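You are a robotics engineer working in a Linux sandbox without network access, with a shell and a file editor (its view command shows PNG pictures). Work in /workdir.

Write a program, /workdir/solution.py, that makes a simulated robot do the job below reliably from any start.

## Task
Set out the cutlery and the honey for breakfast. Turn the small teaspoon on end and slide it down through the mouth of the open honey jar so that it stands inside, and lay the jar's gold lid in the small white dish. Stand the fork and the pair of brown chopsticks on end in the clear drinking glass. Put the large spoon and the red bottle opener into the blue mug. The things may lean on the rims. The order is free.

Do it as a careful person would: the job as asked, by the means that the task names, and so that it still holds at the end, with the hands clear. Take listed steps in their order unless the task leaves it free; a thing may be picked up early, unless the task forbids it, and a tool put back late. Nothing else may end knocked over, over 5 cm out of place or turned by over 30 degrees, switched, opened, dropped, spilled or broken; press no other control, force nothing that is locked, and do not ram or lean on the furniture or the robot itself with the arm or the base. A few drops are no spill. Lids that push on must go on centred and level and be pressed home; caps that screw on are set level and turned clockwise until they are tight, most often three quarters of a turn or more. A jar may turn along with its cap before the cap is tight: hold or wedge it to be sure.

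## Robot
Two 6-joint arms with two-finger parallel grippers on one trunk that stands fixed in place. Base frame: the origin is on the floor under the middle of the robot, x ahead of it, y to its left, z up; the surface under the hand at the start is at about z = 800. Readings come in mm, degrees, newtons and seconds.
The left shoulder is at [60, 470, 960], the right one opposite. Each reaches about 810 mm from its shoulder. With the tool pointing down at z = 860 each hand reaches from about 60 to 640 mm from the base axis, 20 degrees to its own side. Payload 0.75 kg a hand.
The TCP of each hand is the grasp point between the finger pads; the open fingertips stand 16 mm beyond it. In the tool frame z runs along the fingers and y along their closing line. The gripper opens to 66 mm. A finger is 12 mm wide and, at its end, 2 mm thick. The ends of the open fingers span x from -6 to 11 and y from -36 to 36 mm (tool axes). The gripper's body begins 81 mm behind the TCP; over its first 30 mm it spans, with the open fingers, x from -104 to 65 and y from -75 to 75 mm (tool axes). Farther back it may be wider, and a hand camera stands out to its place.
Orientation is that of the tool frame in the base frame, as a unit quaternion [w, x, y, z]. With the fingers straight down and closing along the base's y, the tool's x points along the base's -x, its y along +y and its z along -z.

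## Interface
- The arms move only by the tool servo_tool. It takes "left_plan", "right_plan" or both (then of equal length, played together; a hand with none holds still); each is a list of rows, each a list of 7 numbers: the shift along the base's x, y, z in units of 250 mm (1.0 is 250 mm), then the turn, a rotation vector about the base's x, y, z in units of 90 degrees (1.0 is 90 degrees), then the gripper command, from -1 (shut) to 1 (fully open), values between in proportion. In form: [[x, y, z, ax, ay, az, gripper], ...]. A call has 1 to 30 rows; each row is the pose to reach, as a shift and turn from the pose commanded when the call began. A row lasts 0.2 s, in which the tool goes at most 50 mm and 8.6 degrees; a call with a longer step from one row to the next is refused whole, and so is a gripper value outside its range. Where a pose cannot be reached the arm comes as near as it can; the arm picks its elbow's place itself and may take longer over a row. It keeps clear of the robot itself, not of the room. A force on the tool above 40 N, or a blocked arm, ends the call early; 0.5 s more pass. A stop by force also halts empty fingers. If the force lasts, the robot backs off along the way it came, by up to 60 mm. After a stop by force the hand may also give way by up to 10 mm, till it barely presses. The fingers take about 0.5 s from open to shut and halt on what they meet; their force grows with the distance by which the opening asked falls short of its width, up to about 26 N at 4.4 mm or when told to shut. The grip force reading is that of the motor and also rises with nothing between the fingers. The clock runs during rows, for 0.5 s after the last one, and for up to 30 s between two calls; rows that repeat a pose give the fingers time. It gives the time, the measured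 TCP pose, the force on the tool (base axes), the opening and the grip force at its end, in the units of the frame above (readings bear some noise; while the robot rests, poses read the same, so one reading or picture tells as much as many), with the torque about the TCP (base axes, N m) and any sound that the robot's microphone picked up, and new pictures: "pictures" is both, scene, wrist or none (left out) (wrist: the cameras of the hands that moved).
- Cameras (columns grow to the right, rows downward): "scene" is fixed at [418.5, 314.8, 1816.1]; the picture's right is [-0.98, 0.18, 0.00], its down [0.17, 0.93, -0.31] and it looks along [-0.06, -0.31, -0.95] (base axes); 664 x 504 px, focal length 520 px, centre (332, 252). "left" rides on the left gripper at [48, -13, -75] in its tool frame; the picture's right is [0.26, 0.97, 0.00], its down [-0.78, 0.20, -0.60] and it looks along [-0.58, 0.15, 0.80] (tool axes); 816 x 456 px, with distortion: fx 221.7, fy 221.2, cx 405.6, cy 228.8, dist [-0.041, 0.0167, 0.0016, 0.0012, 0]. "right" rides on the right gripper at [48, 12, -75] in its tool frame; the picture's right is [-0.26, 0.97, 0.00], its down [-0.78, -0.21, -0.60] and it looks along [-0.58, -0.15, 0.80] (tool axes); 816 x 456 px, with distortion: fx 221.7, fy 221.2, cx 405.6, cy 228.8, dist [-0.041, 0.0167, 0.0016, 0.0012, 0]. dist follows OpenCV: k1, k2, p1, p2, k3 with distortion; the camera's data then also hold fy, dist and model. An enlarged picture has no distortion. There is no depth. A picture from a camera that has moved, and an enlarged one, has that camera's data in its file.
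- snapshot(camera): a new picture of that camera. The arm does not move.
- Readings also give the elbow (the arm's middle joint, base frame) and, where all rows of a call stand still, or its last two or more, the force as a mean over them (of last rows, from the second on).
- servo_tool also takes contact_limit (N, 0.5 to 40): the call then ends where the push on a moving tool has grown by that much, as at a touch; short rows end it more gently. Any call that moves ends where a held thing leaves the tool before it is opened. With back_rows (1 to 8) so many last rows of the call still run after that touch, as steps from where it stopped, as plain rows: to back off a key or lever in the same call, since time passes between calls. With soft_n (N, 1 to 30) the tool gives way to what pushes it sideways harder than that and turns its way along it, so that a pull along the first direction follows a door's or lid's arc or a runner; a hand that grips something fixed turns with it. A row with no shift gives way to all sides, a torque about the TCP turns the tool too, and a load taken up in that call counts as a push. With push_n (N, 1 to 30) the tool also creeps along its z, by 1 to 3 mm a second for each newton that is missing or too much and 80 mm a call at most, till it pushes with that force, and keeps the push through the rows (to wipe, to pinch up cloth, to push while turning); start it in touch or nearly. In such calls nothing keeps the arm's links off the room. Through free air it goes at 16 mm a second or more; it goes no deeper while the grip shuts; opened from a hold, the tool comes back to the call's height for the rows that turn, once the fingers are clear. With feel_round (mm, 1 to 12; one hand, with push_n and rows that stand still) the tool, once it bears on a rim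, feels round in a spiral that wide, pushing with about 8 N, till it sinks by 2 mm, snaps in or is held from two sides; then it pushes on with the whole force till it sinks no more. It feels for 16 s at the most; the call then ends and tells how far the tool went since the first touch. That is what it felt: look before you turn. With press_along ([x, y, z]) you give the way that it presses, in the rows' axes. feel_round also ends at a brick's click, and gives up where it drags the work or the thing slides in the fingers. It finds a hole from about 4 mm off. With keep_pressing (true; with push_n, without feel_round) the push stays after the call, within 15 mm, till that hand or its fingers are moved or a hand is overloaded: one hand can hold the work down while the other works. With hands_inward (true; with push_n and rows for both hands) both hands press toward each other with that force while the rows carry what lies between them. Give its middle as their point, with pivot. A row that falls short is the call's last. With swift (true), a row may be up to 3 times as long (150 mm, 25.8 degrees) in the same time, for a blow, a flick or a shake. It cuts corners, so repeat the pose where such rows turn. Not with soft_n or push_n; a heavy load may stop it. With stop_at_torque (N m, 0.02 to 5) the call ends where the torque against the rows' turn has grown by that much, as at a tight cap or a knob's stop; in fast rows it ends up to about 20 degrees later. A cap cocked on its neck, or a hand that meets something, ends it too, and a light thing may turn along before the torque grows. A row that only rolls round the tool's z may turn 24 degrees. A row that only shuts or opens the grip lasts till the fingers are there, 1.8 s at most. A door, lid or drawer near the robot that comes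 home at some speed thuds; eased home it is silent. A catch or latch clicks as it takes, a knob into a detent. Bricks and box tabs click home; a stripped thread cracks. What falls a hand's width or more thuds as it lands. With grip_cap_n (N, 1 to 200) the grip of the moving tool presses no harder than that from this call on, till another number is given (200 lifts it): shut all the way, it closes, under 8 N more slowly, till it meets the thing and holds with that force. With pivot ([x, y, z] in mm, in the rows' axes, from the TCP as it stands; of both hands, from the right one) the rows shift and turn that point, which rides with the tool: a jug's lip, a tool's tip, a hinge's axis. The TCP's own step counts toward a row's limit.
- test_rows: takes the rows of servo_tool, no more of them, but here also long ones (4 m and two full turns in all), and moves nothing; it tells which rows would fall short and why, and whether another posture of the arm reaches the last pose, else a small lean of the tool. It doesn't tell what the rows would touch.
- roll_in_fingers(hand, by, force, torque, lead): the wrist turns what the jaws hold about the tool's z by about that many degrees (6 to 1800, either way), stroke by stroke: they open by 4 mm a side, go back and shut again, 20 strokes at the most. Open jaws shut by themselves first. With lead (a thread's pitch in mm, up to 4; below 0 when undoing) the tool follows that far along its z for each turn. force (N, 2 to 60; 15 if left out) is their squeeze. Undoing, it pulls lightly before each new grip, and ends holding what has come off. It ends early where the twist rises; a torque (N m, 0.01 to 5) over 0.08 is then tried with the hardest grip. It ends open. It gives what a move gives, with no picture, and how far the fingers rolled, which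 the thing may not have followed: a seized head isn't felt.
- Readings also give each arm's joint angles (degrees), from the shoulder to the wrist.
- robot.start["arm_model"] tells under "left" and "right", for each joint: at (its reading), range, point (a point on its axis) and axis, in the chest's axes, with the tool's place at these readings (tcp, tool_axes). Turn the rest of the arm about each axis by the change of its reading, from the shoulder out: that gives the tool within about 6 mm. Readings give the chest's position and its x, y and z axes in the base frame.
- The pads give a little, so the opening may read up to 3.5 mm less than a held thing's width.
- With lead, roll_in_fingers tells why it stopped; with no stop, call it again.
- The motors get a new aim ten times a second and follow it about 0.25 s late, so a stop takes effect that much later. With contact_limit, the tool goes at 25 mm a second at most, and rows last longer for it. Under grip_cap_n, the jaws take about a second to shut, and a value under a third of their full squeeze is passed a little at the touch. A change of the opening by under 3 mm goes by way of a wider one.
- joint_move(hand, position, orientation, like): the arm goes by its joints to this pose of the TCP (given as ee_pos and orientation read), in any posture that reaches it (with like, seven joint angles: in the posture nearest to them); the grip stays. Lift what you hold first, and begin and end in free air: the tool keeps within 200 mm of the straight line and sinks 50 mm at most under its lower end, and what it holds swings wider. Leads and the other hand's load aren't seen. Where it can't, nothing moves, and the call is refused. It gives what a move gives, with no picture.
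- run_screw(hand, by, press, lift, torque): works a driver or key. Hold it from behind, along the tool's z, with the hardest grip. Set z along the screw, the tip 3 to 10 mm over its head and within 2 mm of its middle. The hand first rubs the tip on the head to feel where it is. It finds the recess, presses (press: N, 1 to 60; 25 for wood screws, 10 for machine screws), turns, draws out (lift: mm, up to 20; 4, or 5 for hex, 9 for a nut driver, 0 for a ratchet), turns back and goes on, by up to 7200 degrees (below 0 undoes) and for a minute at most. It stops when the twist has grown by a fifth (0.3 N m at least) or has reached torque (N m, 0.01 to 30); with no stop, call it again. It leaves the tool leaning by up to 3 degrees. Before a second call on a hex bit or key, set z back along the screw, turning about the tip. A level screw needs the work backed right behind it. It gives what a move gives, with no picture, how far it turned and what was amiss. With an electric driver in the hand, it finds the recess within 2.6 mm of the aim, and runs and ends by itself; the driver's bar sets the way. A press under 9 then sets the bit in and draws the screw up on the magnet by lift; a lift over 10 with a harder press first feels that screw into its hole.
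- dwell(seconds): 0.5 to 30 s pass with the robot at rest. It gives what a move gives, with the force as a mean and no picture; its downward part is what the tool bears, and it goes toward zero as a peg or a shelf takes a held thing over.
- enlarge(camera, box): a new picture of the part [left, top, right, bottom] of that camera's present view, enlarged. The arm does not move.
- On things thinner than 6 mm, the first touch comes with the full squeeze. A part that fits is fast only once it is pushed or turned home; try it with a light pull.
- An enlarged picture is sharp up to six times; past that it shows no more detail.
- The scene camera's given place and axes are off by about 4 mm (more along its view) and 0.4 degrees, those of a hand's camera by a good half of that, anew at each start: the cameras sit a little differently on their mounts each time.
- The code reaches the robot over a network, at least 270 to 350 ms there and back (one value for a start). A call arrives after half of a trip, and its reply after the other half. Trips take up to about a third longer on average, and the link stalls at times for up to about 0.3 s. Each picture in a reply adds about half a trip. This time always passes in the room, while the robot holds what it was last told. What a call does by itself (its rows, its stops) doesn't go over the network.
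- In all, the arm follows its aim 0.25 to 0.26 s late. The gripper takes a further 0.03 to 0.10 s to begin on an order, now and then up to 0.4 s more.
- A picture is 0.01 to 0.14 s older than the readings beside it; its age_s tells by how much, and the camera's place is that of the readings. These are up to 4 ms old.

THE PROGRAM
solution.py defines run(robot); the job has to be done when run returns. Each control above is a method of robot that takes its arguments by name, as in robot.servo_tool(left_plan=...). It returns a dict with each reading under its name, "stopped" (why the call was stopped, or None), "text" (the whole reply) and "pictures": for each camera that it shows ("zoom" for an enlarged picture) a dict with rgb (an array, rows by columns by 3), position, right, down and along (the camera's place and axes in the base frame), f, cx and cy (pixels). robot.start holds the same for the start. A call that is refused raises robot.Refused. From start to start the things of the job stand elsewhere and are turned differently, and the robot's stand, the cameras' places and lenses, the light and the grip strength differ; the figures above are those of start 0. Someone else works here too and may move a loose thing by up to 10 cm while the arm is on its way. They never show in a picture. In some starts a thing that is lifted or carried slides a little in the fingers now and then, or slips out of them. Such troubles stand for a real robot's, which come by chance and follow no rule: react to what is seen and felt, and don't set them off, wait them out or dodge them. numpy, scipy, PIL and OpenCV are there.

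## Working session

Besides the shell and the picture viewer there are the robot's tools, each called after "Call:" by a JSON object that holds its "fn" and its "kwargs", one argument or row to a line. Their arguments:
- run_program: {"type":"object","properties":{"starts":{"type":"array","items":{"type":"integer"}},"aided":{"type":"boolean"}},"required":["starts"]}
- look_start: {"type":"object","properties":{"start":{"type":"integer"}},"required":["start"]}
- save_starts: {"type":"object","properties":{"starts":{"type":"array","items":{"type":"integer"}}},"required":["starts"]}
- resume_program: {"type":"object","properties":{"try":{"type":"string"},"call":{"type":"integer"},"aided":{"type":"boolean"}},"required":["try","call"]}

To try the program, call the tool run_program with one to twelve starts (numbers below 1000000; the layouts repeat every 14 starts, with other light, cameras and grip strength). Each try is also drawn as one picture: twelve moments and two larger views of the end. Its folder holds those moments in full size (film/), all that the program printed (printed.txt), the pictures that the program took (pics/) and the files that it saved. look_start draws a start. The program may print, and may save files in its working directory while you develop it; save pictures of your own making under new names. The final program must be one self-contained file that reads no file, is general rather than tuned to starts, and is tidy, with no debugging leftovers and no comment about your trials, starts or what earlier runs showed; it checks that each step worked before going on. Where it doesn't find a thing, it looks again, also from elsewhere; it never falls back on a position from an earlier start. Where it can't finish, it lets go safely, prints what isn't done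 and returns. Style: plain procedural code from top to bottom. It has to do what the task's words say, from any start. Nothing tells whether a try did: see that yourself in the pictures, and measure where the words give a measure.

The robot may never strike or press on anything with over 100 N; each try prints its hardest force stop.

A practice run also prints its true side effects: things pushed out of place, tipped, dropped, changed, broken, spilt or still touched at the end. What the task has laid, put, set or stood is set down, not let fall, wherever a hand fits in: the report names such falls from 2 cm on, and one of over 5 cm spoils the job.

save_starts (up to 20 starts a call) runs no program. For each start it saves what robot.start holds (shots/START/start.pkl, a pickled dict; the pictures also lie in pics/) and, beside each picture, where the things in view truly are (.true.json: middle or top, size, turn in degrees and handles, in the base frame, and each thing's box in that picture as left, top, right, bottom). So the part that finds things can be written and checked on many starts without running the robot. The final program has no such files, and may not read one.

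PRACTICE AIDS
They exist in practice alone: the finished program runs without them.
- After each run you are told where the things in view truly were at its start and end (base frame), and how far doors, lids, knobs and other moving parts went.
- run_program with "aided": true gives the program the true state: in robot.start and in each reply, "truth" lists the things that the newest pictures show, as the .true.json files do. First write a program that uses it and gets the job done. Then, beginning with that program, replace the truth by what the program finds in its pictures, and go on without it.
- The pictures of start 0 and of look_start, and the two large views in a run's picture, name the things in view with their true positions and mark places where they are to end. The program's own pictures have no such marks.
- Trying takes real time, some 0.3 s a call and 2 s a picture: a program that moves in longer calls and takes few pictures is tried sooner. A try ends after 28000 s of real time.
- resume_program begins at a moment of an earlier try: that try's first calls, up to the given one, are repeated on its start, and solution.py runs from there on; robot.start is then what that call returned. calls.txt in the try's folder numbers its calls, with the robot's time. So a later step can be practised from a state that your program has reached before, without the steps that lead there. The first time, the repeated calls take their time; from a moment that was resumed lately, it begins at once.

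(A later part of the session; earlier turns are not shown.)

View /workdir/pics/a.png

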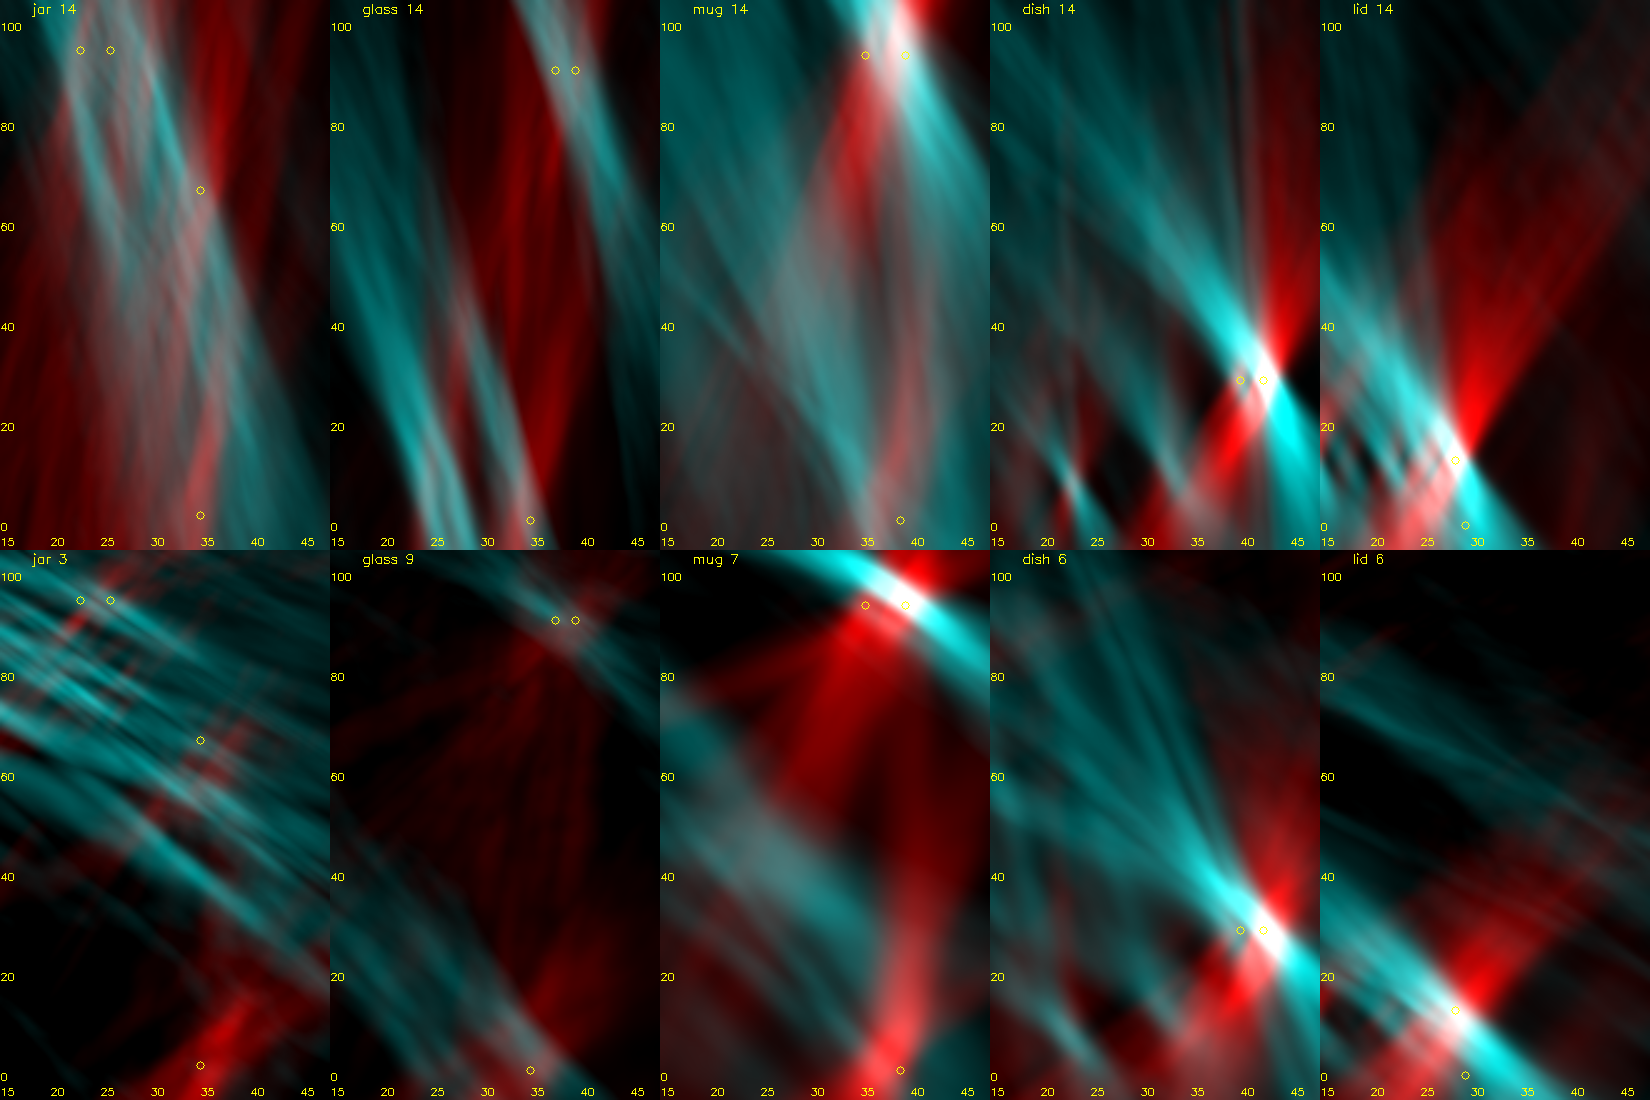

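```bash
cd /workdir; ls -la . src dev; cat src/10_base.py
```

```text
.:
total 84
drwxr-xr-x  9 agent agent  4096 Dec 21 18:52 .
drwxr-xr-x 22 root  root   4096 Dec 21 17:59 ..
drwxr-xr-x  3 agent agent  4096 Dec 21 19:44 dev
drwxr-xr-x  3 agent agent  4096 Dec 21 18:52 old
drwxr-xr-x  2 agent agent  4096 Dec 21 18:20 pics
drwxr-xr-x 22 agent agent  4096 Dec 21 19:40 runs
drwxr-xr-x 16 agent agent  4096 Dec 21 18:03 shots
-rw-r--r--  1 agent agent 45689 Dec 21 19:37 solution.py
drwxr-xr-x  2 agent agent  4096 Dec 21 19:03 src
drwxr-xr-x  3 agent agent  4096 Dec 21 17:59 start0

dev:
total 400372
drwxr-xr-x 3 agent agent      4096 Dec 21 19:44 .
drwxr-xr-x 9 agent agent      4096 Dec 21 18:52 ..
drwxr-xr-x 2 agent agent      4096 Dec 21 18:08 __pycache__
-rw-r--r-- 1 agent agent       540 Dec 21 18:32 build.py
-rw-r--r-- 1 agent agent       571 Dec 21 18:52 err4.pkl
-rw-r--r-- 1 agent agent      5486 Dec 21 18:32 exp1.py
-rw-r--r-- 1 agent agent      9366 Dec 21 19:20 exp2.py
-rw-r--r-- 1 agent agent       662 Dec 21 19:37 exp3.py
-rw-r--r-- 1 agent agent      1937 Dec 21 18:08 kin.py
-rw-r--r-- 1 agent agent      3920 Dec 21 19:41 lib.py
-rw-r--r-- 1 agent agent     25126 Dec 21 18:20 loc1.pkl
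-rw-r--r-- 1 agent agent     25136 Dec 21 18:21 loc3.pkl
-rw-r--r-- 1 agent agent     25133 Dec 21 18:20 loc6.pkl
-rw-r--r-- 1 agent agent       463 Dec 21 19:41 mk1.py
-rw-r--r-- 1 agent agent       626 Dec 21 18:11 t1.py
-rw-r--r-- 1 agent agent      1824 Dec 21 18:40 t10.py
-rw-r--r-- 1 agent agent      1014 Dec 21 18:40 t11.py
-rw-r--r-- 1 agent agent      1076 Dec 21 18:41 t12.py
-rw-r--r-- 1 agent agent       557 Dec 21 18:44 t13.py
-rw-r--r-- 1 agent agent       609 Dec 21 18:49 t14.py
-rw-r--r-- 1 agent agent       686 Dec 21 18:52 t15.py
-rw-r--r-- 1 agent agent       854 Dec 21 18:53 t16.py
-rw-r--r-- 1 agent agent      1977 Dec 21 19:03 t17.py
-rw-r--r-- 1 agent agent       712 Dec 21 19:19 t18.py
-rw-r--r-- 1 agent agent       541 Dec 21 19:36 t19.py
-rw-r--r-- 1 agent agent       777 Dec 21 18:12 t2.py
-rw-r--r-- 1 agent agent      1053 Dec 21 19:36 t20.py
-rw-r--r-- 1 agent agent       678 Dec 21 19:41 t21.py
-rw-r--r-- 1 agent agent      1919 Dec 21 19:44 t22.py
-rw-r--r-- 1 agent agent       717 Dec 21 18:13 t3.py
-rw-r--r-- 1 agent agent       972 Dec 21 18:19 t4.py
-rw-r--r-- 1 agent agent      2291 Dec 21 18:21 t5.py
-rw-r--r-- 1 agent agent      1141 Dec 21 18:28 t6.py
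-rw-r--r-- 1 agent agent       834 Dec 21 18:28 t7.py
-rw-r--r-- 1 agent agent       645 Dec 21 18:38 t8.py
-rw-r--r-- 1 agent agent       527 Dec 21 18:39 t9.py
-rw-r--r-- 1 agent agent 409728764 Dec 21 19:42 tiles.pkl
-rw-r--r-- 1 agent agent      6249 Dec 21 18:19 vis.py
-rw-r--r-- 1 agent agent      1288 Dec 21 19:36 wrap.py

src:
total 56
drwxr-xr-x 2 agent agent  4096 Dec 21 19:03 .
drwxr-xr-x 9 agent agent  4096 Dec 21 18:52 ..
-rw-r--r-- 1 agent agent 10295 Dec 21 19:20 10_base.py
-rw-r--r-- 1 agent agent  6461 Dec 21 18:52 20_calib.py
-rw-r--r-- 1 agent agent  7833 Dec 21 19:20 30_shapes.py
-rw-r--r-- 1 agent agent 10970 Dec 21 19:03 50_space.py
-rw-r--r-- 1 agent agent  8170 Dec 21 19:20 60_plan.py
"""Set out the cutlery and the honey for breakfast.

Lengths are in mm and angles in degrees. A pose is a 4 x 4 matrix; most helpers also take stacks of them.
"""
import cv2
import numpy as np
from numpy.linalg import inv, norm
from scipy.spatial.distance import cdist
from scipy.spatial.transform import Rotation

TABLE = 800.0
UP = np.array([0.0, 0.0, 1.0])
HANDS = ("left", "right")
OTHER = {"left": "right", "right": "left"}
SIDE = {"left": -1.0, "right": 1.0}

# What the program has learnt so far: the last readings, the calibration, the things' poses.
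state = {}
random = np.random.default_rng(0)


# ---------------------------------------------------------------- geometry

def unit(v):
    return np.asarray(v, float) / (norm(v, axis=-1, keepdims=True) + 1e-9)


def heading(degrees):
    a = np.radians(degrees)
    return np.stack([np.cos(a), np.sin(a), 0 * a], -1)


def bearing(v):
    return np.degrees(np.arctan2(v[..., 1], v[..., 0]))


def angle_between(a, b):
    return np.degrees(np.arccos(np.clip(np.sum(unit(a) * unit(b), -1), -1, 1)))


def shift(vector):
    pose = np.tile(np.eye(4), np.shape(vector)[:-1] + (1, 1))
    pose[..., :3, 3] = vector
    return pose


def turn(vector):
    """The pose that turns by a rotation vector."""
    pose = shift(np.zeros(np.shape(vector)))
    pose[..., :3, :3] = Rotation.from_rotvec(np.radians(vector).reshape(-1, 3)).as_matrix().reshape(pose.shape[:-2] + (3, 3))
    return pose


def spin(axis, degrees):
    """The pose that turns about the x, y or z axis."""
    i, j = {"x": (1, 2), "y": (2, 0), "z": (0, 1)}[axis]
    a = np.radians(degrees)
    pose = np.tile(np.eye(4), np.shape(a) + (1, 1))
    pose[..., i, i] = pose[..., j, j] = np.cos(a)
    pose[..., j, i], pose[..., i, j] = np.sin(a), -np.sin(a)
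    return pose


def nudge(x):
    """The pose made of a shift and a rotation vector, six numbers in all."""
    return shift(x[..., :3]) @ turn(x[..., 3:])


def place(pose):
    return pose[..., :3, 3]


def axes(pose):
    return pose[..., :3, :3]


def carried(pose, points):
    """Points that are given in the pose's frame, in the frame around it."""
    return np.asarray(points, float) @ np.swapaxes(axes(pose), -1, -2) + place(pose)[..., None, :]


def turn_between(a, b):
    """Rotation vector that takes the axes of pose a to those of pose b."""
    return Rotation.from_matrix(axes(b) @ np.swapaxes(axes(a), -1, -2)).as_rotvec(degrees=True)


def options(**values):
    """All combinations of the values, as one array under each name."""
    return dict(zip(values, (grid.ravel() for grid in np.meshgrid(*values.values(), indexing="ij"))))


def search(score, spread, stages, first=1500, count=400):
    """Differential evolution round zero; score(guesses, stage) rates rows of numbers. Gives the best and its score."""
    guesses = np.vstack([0 * spread, random.normal(size=(first, len(spread))) * spread])
    for stage in stages:
        scores = score(guesses, stage)
        best = guesses[np.argsort(-scores)[:count // 10]]
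        a, b, c = best[random.integers(len(best), size=(3, count))]
        guesses = np.vstack([best, a + 0.8 * random.random((count, 1)) * (b - c)
                             + 0.04 * spread * random.random((count, 1)) * random.normal(size=a.shape)])
    return best[0], scores.max()


# ---------------------------------------------------------------- arms

SHOULDER = {"left": np.array([60.0, 470.0, 960.0]), "right": np.array([60.0, -470.0, 960.0])}
UPPER_ARM, FOREARM, HAND_LENGTH, ELBOW_BEND = 305.9, 300.0, 200.0, 11.25
FULL_OPENING = 66.0


def tool_pose(position, azimuth, tilt, roll=0.0):
    """Fingers tilted from straight down toward the azimuth; at roll 0 the camera is on the low side."""
    return shift(position) @ spin("z", azimuth) @ spin("y", 180 - np.asarray(tilt)) @ spin("z", roll)


def links(hand, q):
    """The elbow's place, the wrist's place and the tool's pose at these joint angles."""
    s = SIDE[hand]
    base = spin("z", s * q[..., 0])
    fore = base @ spin("y", q[..., 1] + q[..., 2])
    tool = fore @ spin("z", s * q[..., 3]) @ spin("y", q[..., 4]) @ spin("z", s * q[..., 5])
    elbow = SHOULDER[hand] + UPPER_ARM * (base @ spin("y", q[..., 1] + ELBOW_BEND))[..., :3, 2]
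    wrist = elbow + FOREARM * fore[..., :3, 2]
    tool[..., :3, 3] = wrist + HAND_LENGTH * tool[..., :3, 2]
    return elbow, wrist, tool


def forward(hand, q):
    return links(hand, q)[2]


def inverse(hand, tool):
    """Joint angles for a pose of the tool; where it is too far, the elbow comes out straight."""
    s = SIDE[hand]
    w = place(tool) - HAND_LENGTH * tool[..., :3, 2] - SHOULDER[hand]
    bend = np.arccos(np.clip((np.sum(w * w, -1) - UPPER_ARM ** 2 - FOREARM ** 2) / (2 * UPPER_ARM * FOREARM), -1, 1))
    lean = np.degrees(np.arctan2(norm(w[..., :2], axis=-1), w[..., 2])
                      - np.arctan2(FOREARM * np.sin(bend), UPPER_ARM + FOREARM * np.cos(bend)))
    M = spin("y", -lean - np.degrees(bend)) @ spin("z", -bearing(w)) @ tool
    return np.stack([s * bearing(w), lean - ELBOW_BEND, np.degrees(bend) + ELBOW_BEND, s * bearing(M[..., :3, 2]),
                     np.degrees(np.arccos(np.clip(M[..., 2, 2], -1, 1))), s * bearing(M[..., 2, :2] * [-1, 1])], -1)


def read_pose(hand):
    w, x, y, z = state["reply"][hand + "_orientation"]
    return shift(state["reply"][hand + "_ee_pos"]) @ turn(Rotation.from_quat([x, y, z, w]).as_rotvec(degrees=True))


def joints(hand):
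    """The true joint angles."""
    return inverse(hand, read_pose(hand)) + state["errors"][hand]


def hand_pose(hand):
    """The true pose of the tool."""
    return forward(hand, joints(hand))


def opening(hand):
    return state["reply"][hand + "_opening"]


def arms_as_read():
    return {hand: (inverse(hand, read_pose(hand)), opening(hand)) for hand in HANDS}


# ---------------------------------------------------------------- cameras

def view_of(picture, camera):
    """A picture with all that is needed to place its camera, whose axes are right, down and along."""
    view = {key: picture[key] for key in ("rgb", "f", "cx", "cy")}
    mount = shift(picture["position"])
    mount[:3, :3] = np.array([picture["right"], picture["down"], picture["along"]]).T
    return dict(view, camera=camera, fy=picture.get("fy", picture["f"]), dist=picture.get("dist"), arms=arms_as_read(),
                mount=inv(read_pose(camera)) @ mount if camera in HANDS else mount)


def camera_pose(view, errors=None):
    """The true pose of a view's camera."""
    errors, camera = errors or state["errors"], view["camera"]
    mount = view["mount"] @ nudge(errors[camera + " camera"])
    return forward(camera, view["arms"][camera][0] + errors[camera]) @ mount if camera in HANDS else mount


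def project(view, points, eye=None):
    """Pixels (column, row) at which points appear."""
    eye = camera_pose(view) if eye is None else eye
    d = (np.asarray(points) - place(eye)) @ axes(eye)
    z = np.maximum(d[..., 2], 1e-3)
    x, y = np.clip(d[..., 0] / z, -2.6, 2.6), np.clip(d[..., 1] / z, -2.6, 2.6)
    if view["dist"] is not None:
        k1, k2, p1, p2, k3 = view["dist"]
        r = x * x + y * y
        g = 1 + r * (k1 + r * (k2 + r * k3))
        x, y = x * g + 2 * p1 * x * y + p2 * (r + 2 * x * x), y * g + p1 * (r + 2 * y * y) + 2 * p2 * x * y
    return np.stack([view["cx"] - 0.5 + view["f"] * x, view["cy"] - 0.5 + view["fy"] * y], -1)


def hit_table(eye, rays):
    """Where rays, given in a camera's axes, meet the counter."""
    d = rays @ axes(eye).T
    return place(eye) + d * ((TABLE - place(eye)[2]) / np.minimum(d[..., 2], -1e-6))[..., None]


def shows(view, points, eye=None):
    """Which points lie in the view and are not hidden by the fingers of the camera's own hand."""
    eye = camera_pose(view) if eye is None else eye
    uv = project(view, points, eye)
    seen = np.all((uv >= 0) & (uv <= np.array(view["rgb"].shape[1::-1]) - 1), -1)
    if view["camera"] in HANDS:
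        lens, d = place(view["mount"]), (points - place(eye)) @ axes(eye) @ axes(view["mount"]).T
        t = (12 - lens[0]) / np.minimum(d[..., 0], -1e-6)
        y, z = np.abs(lens[1] + t * d[..., 1]) - view["arms"][view["camera"]][1] / 2, lens[2] + t * d[..., 2]
        seen &= ((z > 22 - 0.45 * np.maximum(y, 0)) | ((y < -8) & (z > -45))) & (d @ view["mount"][:3, 2] > 10)
    return seen


def pick(image, uv):
    """An image's values at a 2-d array of pixels."""
    return cv2.remap(image, np.clip(uv, -9, 9999).astype(np.float32), None, cv2.INTER_LINEAR, borderMode=cv2.BORDER_REPLICATE)


def sample(view, points, eye=None):
    """Colours at a 2-d array of points, and which of them the view shows."""
    return pick(view["rgb"], project(view, points, eye)).astype(np.float32), shows(view, points, eye)


def plane(area, step, z=TABLE):
    """Grid of points over the area (x from, x to, y from, y to); rows follow x, columns y."""
    x, y = np.meshgrid(np.arange(area[0], area[1], step), np.arange(area[2], area[3], step), indexing="ij")
    return np.stack([x, y, np.full(x.shape, z)], -1)


def mosaic(views, points):
    """One picture of the points from several views of the same camera, and which of them it shows."""
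    total, weight = np.zeros(points.shape, np.float32), np.zeros(points.shape[:2], np.float32)
    for view in views:
        colours, seen = sample(view, points)
        w = np.minimum(cv2.distanceTransform(seen.astype(np.uint8), cv2.DIST_L1, 3), 20) * (view["f"] / 1000) ** 4
        total += colours * w[..., None]
        weight += w
    return total / np.maximum(weight, 1e-9)[..., None], weight > 0


def snapshot(robot, camera):
    return view_of(robot.snapshot(camera=camera)["pictures"][camera], camera)


def close_up(robot, camera, points):
    """Enlarged picture round the points."""
    whole = dict(state["lenses"][camera], arms=arms_as_read())
    size = np.array(whole["rgb"].shape[1::-1])
    uv = np.clip(project(whole, points).reshape(-1, 2), 0, size)
    low, high = uv.min(0), uv.max(0)
    half = np.clip(np.max((high - low) / size), 1 / 6, 1) * size / 2
    middle = np.clip((low + high) / 2, half, size - half)
    box = [int(round(v)) for v in np.r_[middle - half, middle + half]]
    return view_of(robot.enlarge(camera=camera, box=box)["pictures"]["zoom"], camera)
```

```bash
cd /workdir; cat src/20_calib.py src/30_shapes.py
```

```text
# ---------------------------------------------------------------- calibration
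# The pattern of the counter, as the scene camera maps it, is found again in the hand cameras' pictures.
# That gives the joints' offsets and the errors of all three camera mounts.

MAP_AREA, MAP_STEP, PATCH = (200, 790, -520, 540), 1.5, 14
EXPECTED_ERRORS = {"left": [1.5, 1, 1.5, 4, 3, 3], "right": [1.5, 1, 1.5, 4, 3, 3],
                   "left camera": [1.5, 1.5, 1.5, 0.2, 0.2, 0.2], "right camera": [1.5, 1.5, 1.5, 0.2, 0.2, 0.2],
                   "scene camera": [4, 4, 6, 0.4, 0.4, 0.4]}


def pattern(colours, seen):
    """The counter's pattern at an even contrast, and where the counter is bare."""
    smooth = cv2.GaussianBlur(colours, (0, 0), 0.8)
    grey = smooth.mean(-1)
    filled = np.where(seen, grey, np.median(grey[seen]) if seen.any() else 0)
    ground = cv2.medianBlur(np.clip(filled, 0, 255).astype(np.uint8), 31).astype(np.float32)
    odd = (grey + 8 > 1.7 * (ground + 8)) | (grey > 110) | (np.ptp(smooth, axis=-1) > 10 + 0.25 * grey) | ~seen
    bare = (cv2.dilate(odd.astype(np.uint8), np.ones((5, 5), np.uint8)) == 0).astype(np.float32)

    def blur(a, sigma):
        return cv2.GaussianBlur(a * bare, (0, 0), sigma) / (cv2.GaussianBlur(bare, (0, 0), sigma) + 1e-4)

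    fine = blur(np.log(colours.mean(-1) + 8), 1.3)
    detail = fine - blur(fine, 6)
    return np.tanh(0.7 * detail / (np.sqrt(blur(detail ** 2, 6)) + 0.015)) * bare, bare


def map_counter(views):
    points = plane(MAP_AREA, MAP_STEP)
    state["map"] = {"points": points, "pattern": pattern(*mosaic(views, points))[0],
                    "view": views[0], "eye": camera_pose(views[0])}


def correlate(view, eye, reach):
    """Patches of the view, put on the map by this camera pose, and how well each fits the map round there."""
    points = state["map"]["points"]
    colours, seen = sample(view, points, eye)
    mine, bare = pattern(colours, seen & (unit(place(eye) - points)[..., 2] > 0.35))
    known = cv2.copyMakeBorder(state["map"]["pattern"], reach, reach, reach, reach, cv2.BORDER_CONSTANT)
    usable = cv2.blur(bare, (2 * PATCH + 1, 2 * PATCH + 1), borderType=cv2.BORDER_CONSTANT) > 0.65
    step = max(7, int(np.sqrt(usable.sum() / 250)))
    cells = [(i, j) for i in range(PATCH, usable.shape[0] - PATCH, step)
             for j in range(PATCH, usable.shape[1] - PATCH, step) if usable[i, j]]
    fits = [cv2.matchTemplate(known[i - PATCH:i + PATCH + 1 + 2 * reach, j - PATCH:j + PATCH + 1 + 2 * reach],
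                              mine[i - PATCH:i + PATCH + 1, j - PATCH:j + PATCH + 1], cv2.TM_CCOEFF_NORMED)
            for i, j in cells]
    return np.array([points[cell] for cell in cells]), np.array(fits)


def rough_pose(view):
    """The camera pose, within a wide range, at which most patches fit the map."""
    reach, eye = 36, camera_pose(view)
    places, fits = correlate(view, eye, reach)
    if len(places) < 10:
        return eye
    rays = carried(inv(eye), places)
    slopes = np.array([hit_table(eye @ nudge(e / 2), rays) - hit_table(eye @ nudge(-e / 2), rays) for e in np.eye(6)])
    fits = np.array([cv2.dilate(np.maximum(fit, 0) ** 3, np.ones((3, 3))) for fit in fits])

    def score(guesses, _):
        cell = np.clip(np.rint(np.tensordot(guesses, slopes[..., :2], 1) / MAP_STEP).astype(int) + reach, 0, 2 * reach)
        return fits[np.arange(len(fits)), cell[..., 0], cell[..., 1]].mean(-1)

    return eye @ nudge(search(score, np.array([8, 8, 8, 3.5, 3.5, 3.5]), range(12), 5000, 1000)[0])


def match_to_map(view, eye, reach):
    """Pairs of rays, from this view and from the scene camera, to the same spots of the counter."""
    mine, theirs, weights = [], [], []
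    for spot, fit in zip(*correlate(view, eye, reach)):
        i, j = np.unravel_index(fit.argmax(), fit.shape)
        if fit[i, j] < 0.5 or not (0 < i < 2 * reach and 0 < j < 2 * reach):
            continue
        peak = [k - reach + 0.5 * (a - c) / (a + c - 2 * b - 1e-9)
                for k, (a, b, c) in ((i, fit[i - 1:i + 2, j]), (j, fit[i, j - 1:j + 2]))]
        mine.append(spot)
        theirs.append(spot + MAP_STEP * np.r_[peak, 0])
        weights.append(min(1, (fit[i, j] - 0.3) / 0.5) * min(1, 250 / norm(spot - place(eye))))
    return {"view": view, "weights": np.array(weights)[:, None], "mine": carried(inv(eye), np.reshape(mine, (-1, 3))),
            "theirs": carried(inv(state["map"]["eye"]), np.reshape(theirs, (-1, 3)))}


def mismatch(match, errors):
    return (hit_table(camera_pose(match["view"], errors), match["mine"])
            - hit_table(camera_pose(state["map"]["view"], errors), match["theirs"]))[:, :2]


def fit_errors(softness):
    """Fit all errors to the matches; a match that is more than softness mm off counts little."""
    names = list(EXPECTED_ERRORS)
    scale = np.concatenate([EXPECTED_ERRORS[name] for name in names])
    x = np.concatenate([state["errors"][name] for name in names])
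    weights = np.vstack([match["weights"] for match in state["matches"]])

    def misses(x):
        errors = dict(zip(names, x.reshape(-1, 6)))
        return np.vstack([mismatch(match, errors) for match in state["matches"]])

    for _ in range(2):
        r = misses(x)
        J = np.stack([(misses(x + 0.01 * e) - r) / 0.01 for e in np.eye(len(x))], -1)
        step = np.zeros(len(x))
        for _ in range(10):
            w = 0.5 * weights / (1 + np.sum((r + J @ step) ** 2, -1, keepdims=True) / softness ** 2)
            A = (J * w[..., None]).reshape(-1, len(x))
            step = -np.linalg.solve(A.T @ A + np.diag(scale ** -2.0), A.T @ (r * w).ravel() + x / scale ** 2)
        x = x + step
    state["errors"] = dict(zip(names, x.reshape(-1, 6)))


def agreeing(match):
    return int(np.sum(norm(mismatch(match, state["errors"]), axis=1) < 2))


def calibrate(scene_views, views):
    """Fit the errors to the hand cameras' views; tells for each hand how many of its views agree with the fit."""
    map_counter(scene_views)
    state["matches"] = [match_to_map(view, rough_pose(view), 6) for view in views]
    for softness in (30, 8, 3):
        fit_errors(softness)
    for reach, softness in ((8, 2.5), (4, 1.5)):
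        map_counter(scene_views)
        state["matches"] = [match_to_map(view, camera_pose(view), reach) for view in views]
        fit_errors(softness)
    return {hand: sum(agreeing(m) >= 30 for m in state["matches"] if m["view"]["camera"] == hand) for hand in HANDS}
# ---------------------------------------------------------------- the things' shapes

# A piece of cutlery lies along its own x, from the handle's end, with z up from the counter. Each row is a
# section: x, half width, height of its edges, and how far it bulges below and above them.
CUTLERY = {
    "teaspoon": [(0, 1, 1.5, 1, 1), (1.5, 3.3, 1.5, 1, 1), (6, 4.5, 2, 1, 1), (30, 4.2, 5, 1, 1), (70, 2.8, 11.5, 1, 1),
                 (85, 2.3, 12.5, 1, 1), (90, 3.5, 12, 2, 0), (93, 7.6, 11.5, 4, 0), (99, 11.6, 11, 7.5, 0),
                 (106, 13.8, 10.5, 9.5, 0), (113, 14.5, 10, 10, 0), (121, 13.6, 10, 9, 0), (128, 11.2, 9.5, 7, 0),
                 (133, 7.6, 9.5, 4.5, 0), (136, 3.5, 9.5, 2, 0), (137, 0.5, 9.5, 1, 0)],
    "large spoon": [(0, 1.3, 1.5, 1, 1), (2, 4.4, 1.5, 1, 1), (8, 6, 2, 1, 1), (40, 5.6, 6.5, 1, 1), (94, 3.7, 15, 1, 1),
                    (114, 3, 16.5, 1, 1), (121, 4.7, 15.5, 2.5, 0), (125, 10.2, 15, 5, 0), (133, 15.6, 14, 10, 0),
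                    (142, 18.5, 13.5, 12.5, 0), (152, 19.5, 13, 13, 0), (163, 18.3, 12.5, 11.5, 0), (172, 15, 12, 9, 0),
                    (179, 10.2, 12, 6, 0), (183, 4.7, 12, 2.5, 0), (184, 0.7, 12, 1, 0)],
    "fork": [(0, 1.2, 1.5, 1, 1), (2, 4, 1.5, 1, 1), (8, 5.5, 2, 1, 1), (40, 5, 5, 1, 1), (90, 3, 11, 1, 1),
             (110, 2.3, 12, 1, 1), (122, 3.2, 10, 1, 1), (131, 7, 7, 1, 1), (138, 11, 4.5, 1, 1), (146, 12.5, 2.5, 1, 1),
             (160, 12.3, 2, 1, 1), (178, 11.8, 8, 1, 1), (197, 11, 21, 1, 1)],
    "bottle opener": [(0, 3, 11, 3, 3), (3, 7, 11, 7, 7), (11, 10.5, 11, 10.5, 10.5), (32, 11.8, 11, 11, 11.8),
                      (60, 10.3, 11, 10.3, 10.3), (90, 7.7, 11, 7.7, 7.7), (92, 5.5, 11, 5.5, 5.5), (101, 5.5, 11, 5.5, 5.5),
                      (105, 12, 11, 1.5, 1.5), (113, 19, 11, 1.5, 1.5), (125, 20.3, 11, 1.5, 1.5), (138, 19, 11, 1.5, 1.5),
                      (144, 13, 11, 1.5, 1.5), (146, 2, 11, 1.5, 1.5)],
    "chopsticks": [(0, 7.7, 4, 3.5, 3.5), (26, 7.7, 4, 3.5, 3.5), (27, 8.5, 4, 4, 4), (77, 8.3, 4, 4, 4),
                   (78, 7.2, 4, 3, 3), (230, 5, 4, 1.7, 1.7)],
}

# A round thing stands on its own origin. Each row is a circle that shows: radius and height. The rim comes first.
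ROUND = {
    "jar": [(26, 96), (23, 96), (35, 68), (35, 3)],
    "glass": [(39.5, 92), (37.5, 92), (35, 2)],
    "mug": [(39.5, 95), (35.5, 95), (39, 2)],
    "dish": [(42.3, 30), (40, 30)],
    "lid": [(28.5, 14), (29.5, 1)],
}
FLOOR = {"jar": 5.0, "glass": 12.0, "mug": 7.0, "dish": 10.0}
GOALS = {"lid": "dish", "teaspoon": "jar", "bottle opener": "mug", "large spoon": "mug", "fork": "glass", "chopsticks": "glass"}


def length(name):
    return float(CUTLERY[name][-1][0])


def sections(name, x):
    """Half width, height, lower and upper bulge of a piece of cutlery at these distances from its handle's end."""
    rows = np.array(CUTLERY[name], float)
    return [np.interp(x, rows[:, 0], rows[:, k]) for k in (1, 2, 3, 4)]


def spine(name, x):
    """Points along the middle of a piece of cutlery, in its own frame."""
    _, z, below, above = sections(name, x)
    return np.stack([np.asarray(x, float), 0 * z, z + (above - below) / 2], -1)


def middle(name):
    return spine(name, length(name) / 2) if name in CUTLERY else np.zeros(3)


def outline(name, eye):
    """Short strokes, as pairs of points in the thing's frame, along the edges that show from the point eye."""
    if name in CUTLERY:
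        x = np.linspace(0, length(name), 40)
        x = np.r_[0, length(name) * 0.012, x[1:-1], length(name) * 0.988, length(name)]
        width, z, below, above = sections(name, x)
        sight = unit(eye - spine(name, x))
        sides = []
        for side in (1, -1):
            ny, nz = side * sight[:, 2], -side * sight[:, 1]
            depth = np.where(nz > 0, above, below)
            reach = np.hypot(width * ny, depth * nz) + 1e-6
            sides.append(np.stack([x, width ** 2 * ny / reach, z + depth ** 2 * nz / reach], -1)[::side])
        loop = np.vstack(sides)
        return np.stack([loop, np.roll(loop, 1, 0)], 1)
    strokes = []
    for radius, height in ROUND[name]:
        near = height < ROUND[name][0][1] - 5
        angles = bearing(eye) + (np.linspace(-80, 80, 13) if near else np.linspace(0, 360, 29))
        arc = radius * heading(angles) + height * UP
        strokes.append(np.stack([arc[1:], arc[:-1]], 1))
    return np.vstack(strokes)


# ---------------------------------------------------------------- fitting shapes to pictures

BLURS = (4, 2, 1, 0.5)


def edge_field(image, noise=1.2):
    """The direction of the edges as a doubled angle; its length is near one on an edge that stands out."""
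    image = cv2.GaussianBlur(image.astype(np.float32), (0, 0), 0.9)
    gx, gy = (cv2.Sobel(image, cv2.CV_32F, *order, scale=1 / 8) for order in ((1, 0), (0, 1)))
    xx, xy, yy = (gx * gx).mean(-1), (gx * gy).mean(-1), (gy * gy).mean(-1)
    around = cv2.GaussianBlur(np.sqrt(xx + yy), (0, 0), 8) ** 2
    return np.dstack([yy - xx, -2 * xy]) / (xx + yy + 2 * around + noise ** 2)[..., None]


def behind_arms(view, points, eye):
    """Which points an arm, other than the camera's own, hides from the point eye."""
    balls = np.vstack([arm_balls(hand, q + state["errors"][hand], gap)
                       for hand, (q, gap) in view["arms"].items() if hand != view["camera"]])
    sight = unit(eye - points)
    offset = balls[:, :3] - points[:, None]
    along = np.clip(np.sum(offset * sight[:, None], -1), 0, norm(eye - points, axis=1)[:, None])
    return np.any(norm(offset - along[..., None] * sight[:, None], axis=-1) < balls[:, 3], 1)


def witness(view, name, pose):
    """What is needed to rate poses of a thing near this one by a view; None if too little of it shows."""
    eye = camera_pose(view)
    strokes = outline(name, place(inv(pose) @ eye))
    points = carried(pose, strokes.mean(1))
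    strokes = strokes[shows(view, points, eye) & ~behind_arms(view, points, place(eye))]
    if len(strokes) < 12:
        return None
    if "field" not in view:
        view["field"] = edge_field(view["rgb"].astype(np.float32) - view.get("before", 0))
    pixel = view["f"] / norm(carried(pose, [middle(name)]) - place(eye))
    fields = [cv2.GaussianBlur(view["field"], (0, 0), max(0.5, blur * pixel)) * max(1, blur) for blur in BLURS]
    return {"view": view, "eye": eye, "strokes": strokes, "fields": fields}


def agreement(seen, poses, level):
    """How well the outline at each pose lies on the view's edges, stroke by stroke."""
    ends = project(seen["view"], carried(poses, seen["strokes"].reshape(-1, 3)), seen["eye"])
    a, b = ends[:, 0::2], ends[:, 1::2]
    dx, dy = np.moveaxis(b - a, -1, 0)
    field = pick(seen["fields"][level], (a + b) / 2)
    return (field[..., 0] * (dx * dx - dy * dy) + field[..., 1] * 2 * dx * dy) / (dx * dx + dy * dy + 0.1)


def fit(name, views, pose, spread, frame=None):
    """The pose near the given one at which a thing fits the views best, and the mean agreement there.

    spread gives the likely shifts and turns in the axes of frame, or about the thing's middle in the base's axes.
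    """
    frame = shift(carried(pose, [middle(name)])[0]) if frame is None else frame
    spread = np.array(spread, float)
    witnesses = [seen for seen in (witness(view, name, pose) for view in views) if seen]
    if not witnesses:
        return pose, 0.0

    def rate(poses, level):
        return np.hstack([agreement(seen, poses, level) for seen in witnesses]).mean(-1)

    def score(guesses, level):
        return (rate(frame @ nudge(guesses) @ inv(frame) @ pose, level)
                - 0.004 * np.sum((guesses / (spread + 1e-6)) ** 2, -1))

    best = frame @ nudge(search(score, spread, (0, 0, 1, 1, 1, 2, 2, 2, 3, 3, 3, 3))[0]) @ inv(frame) @ pose
    return best, float(rate(best[None], 3)[0])
```

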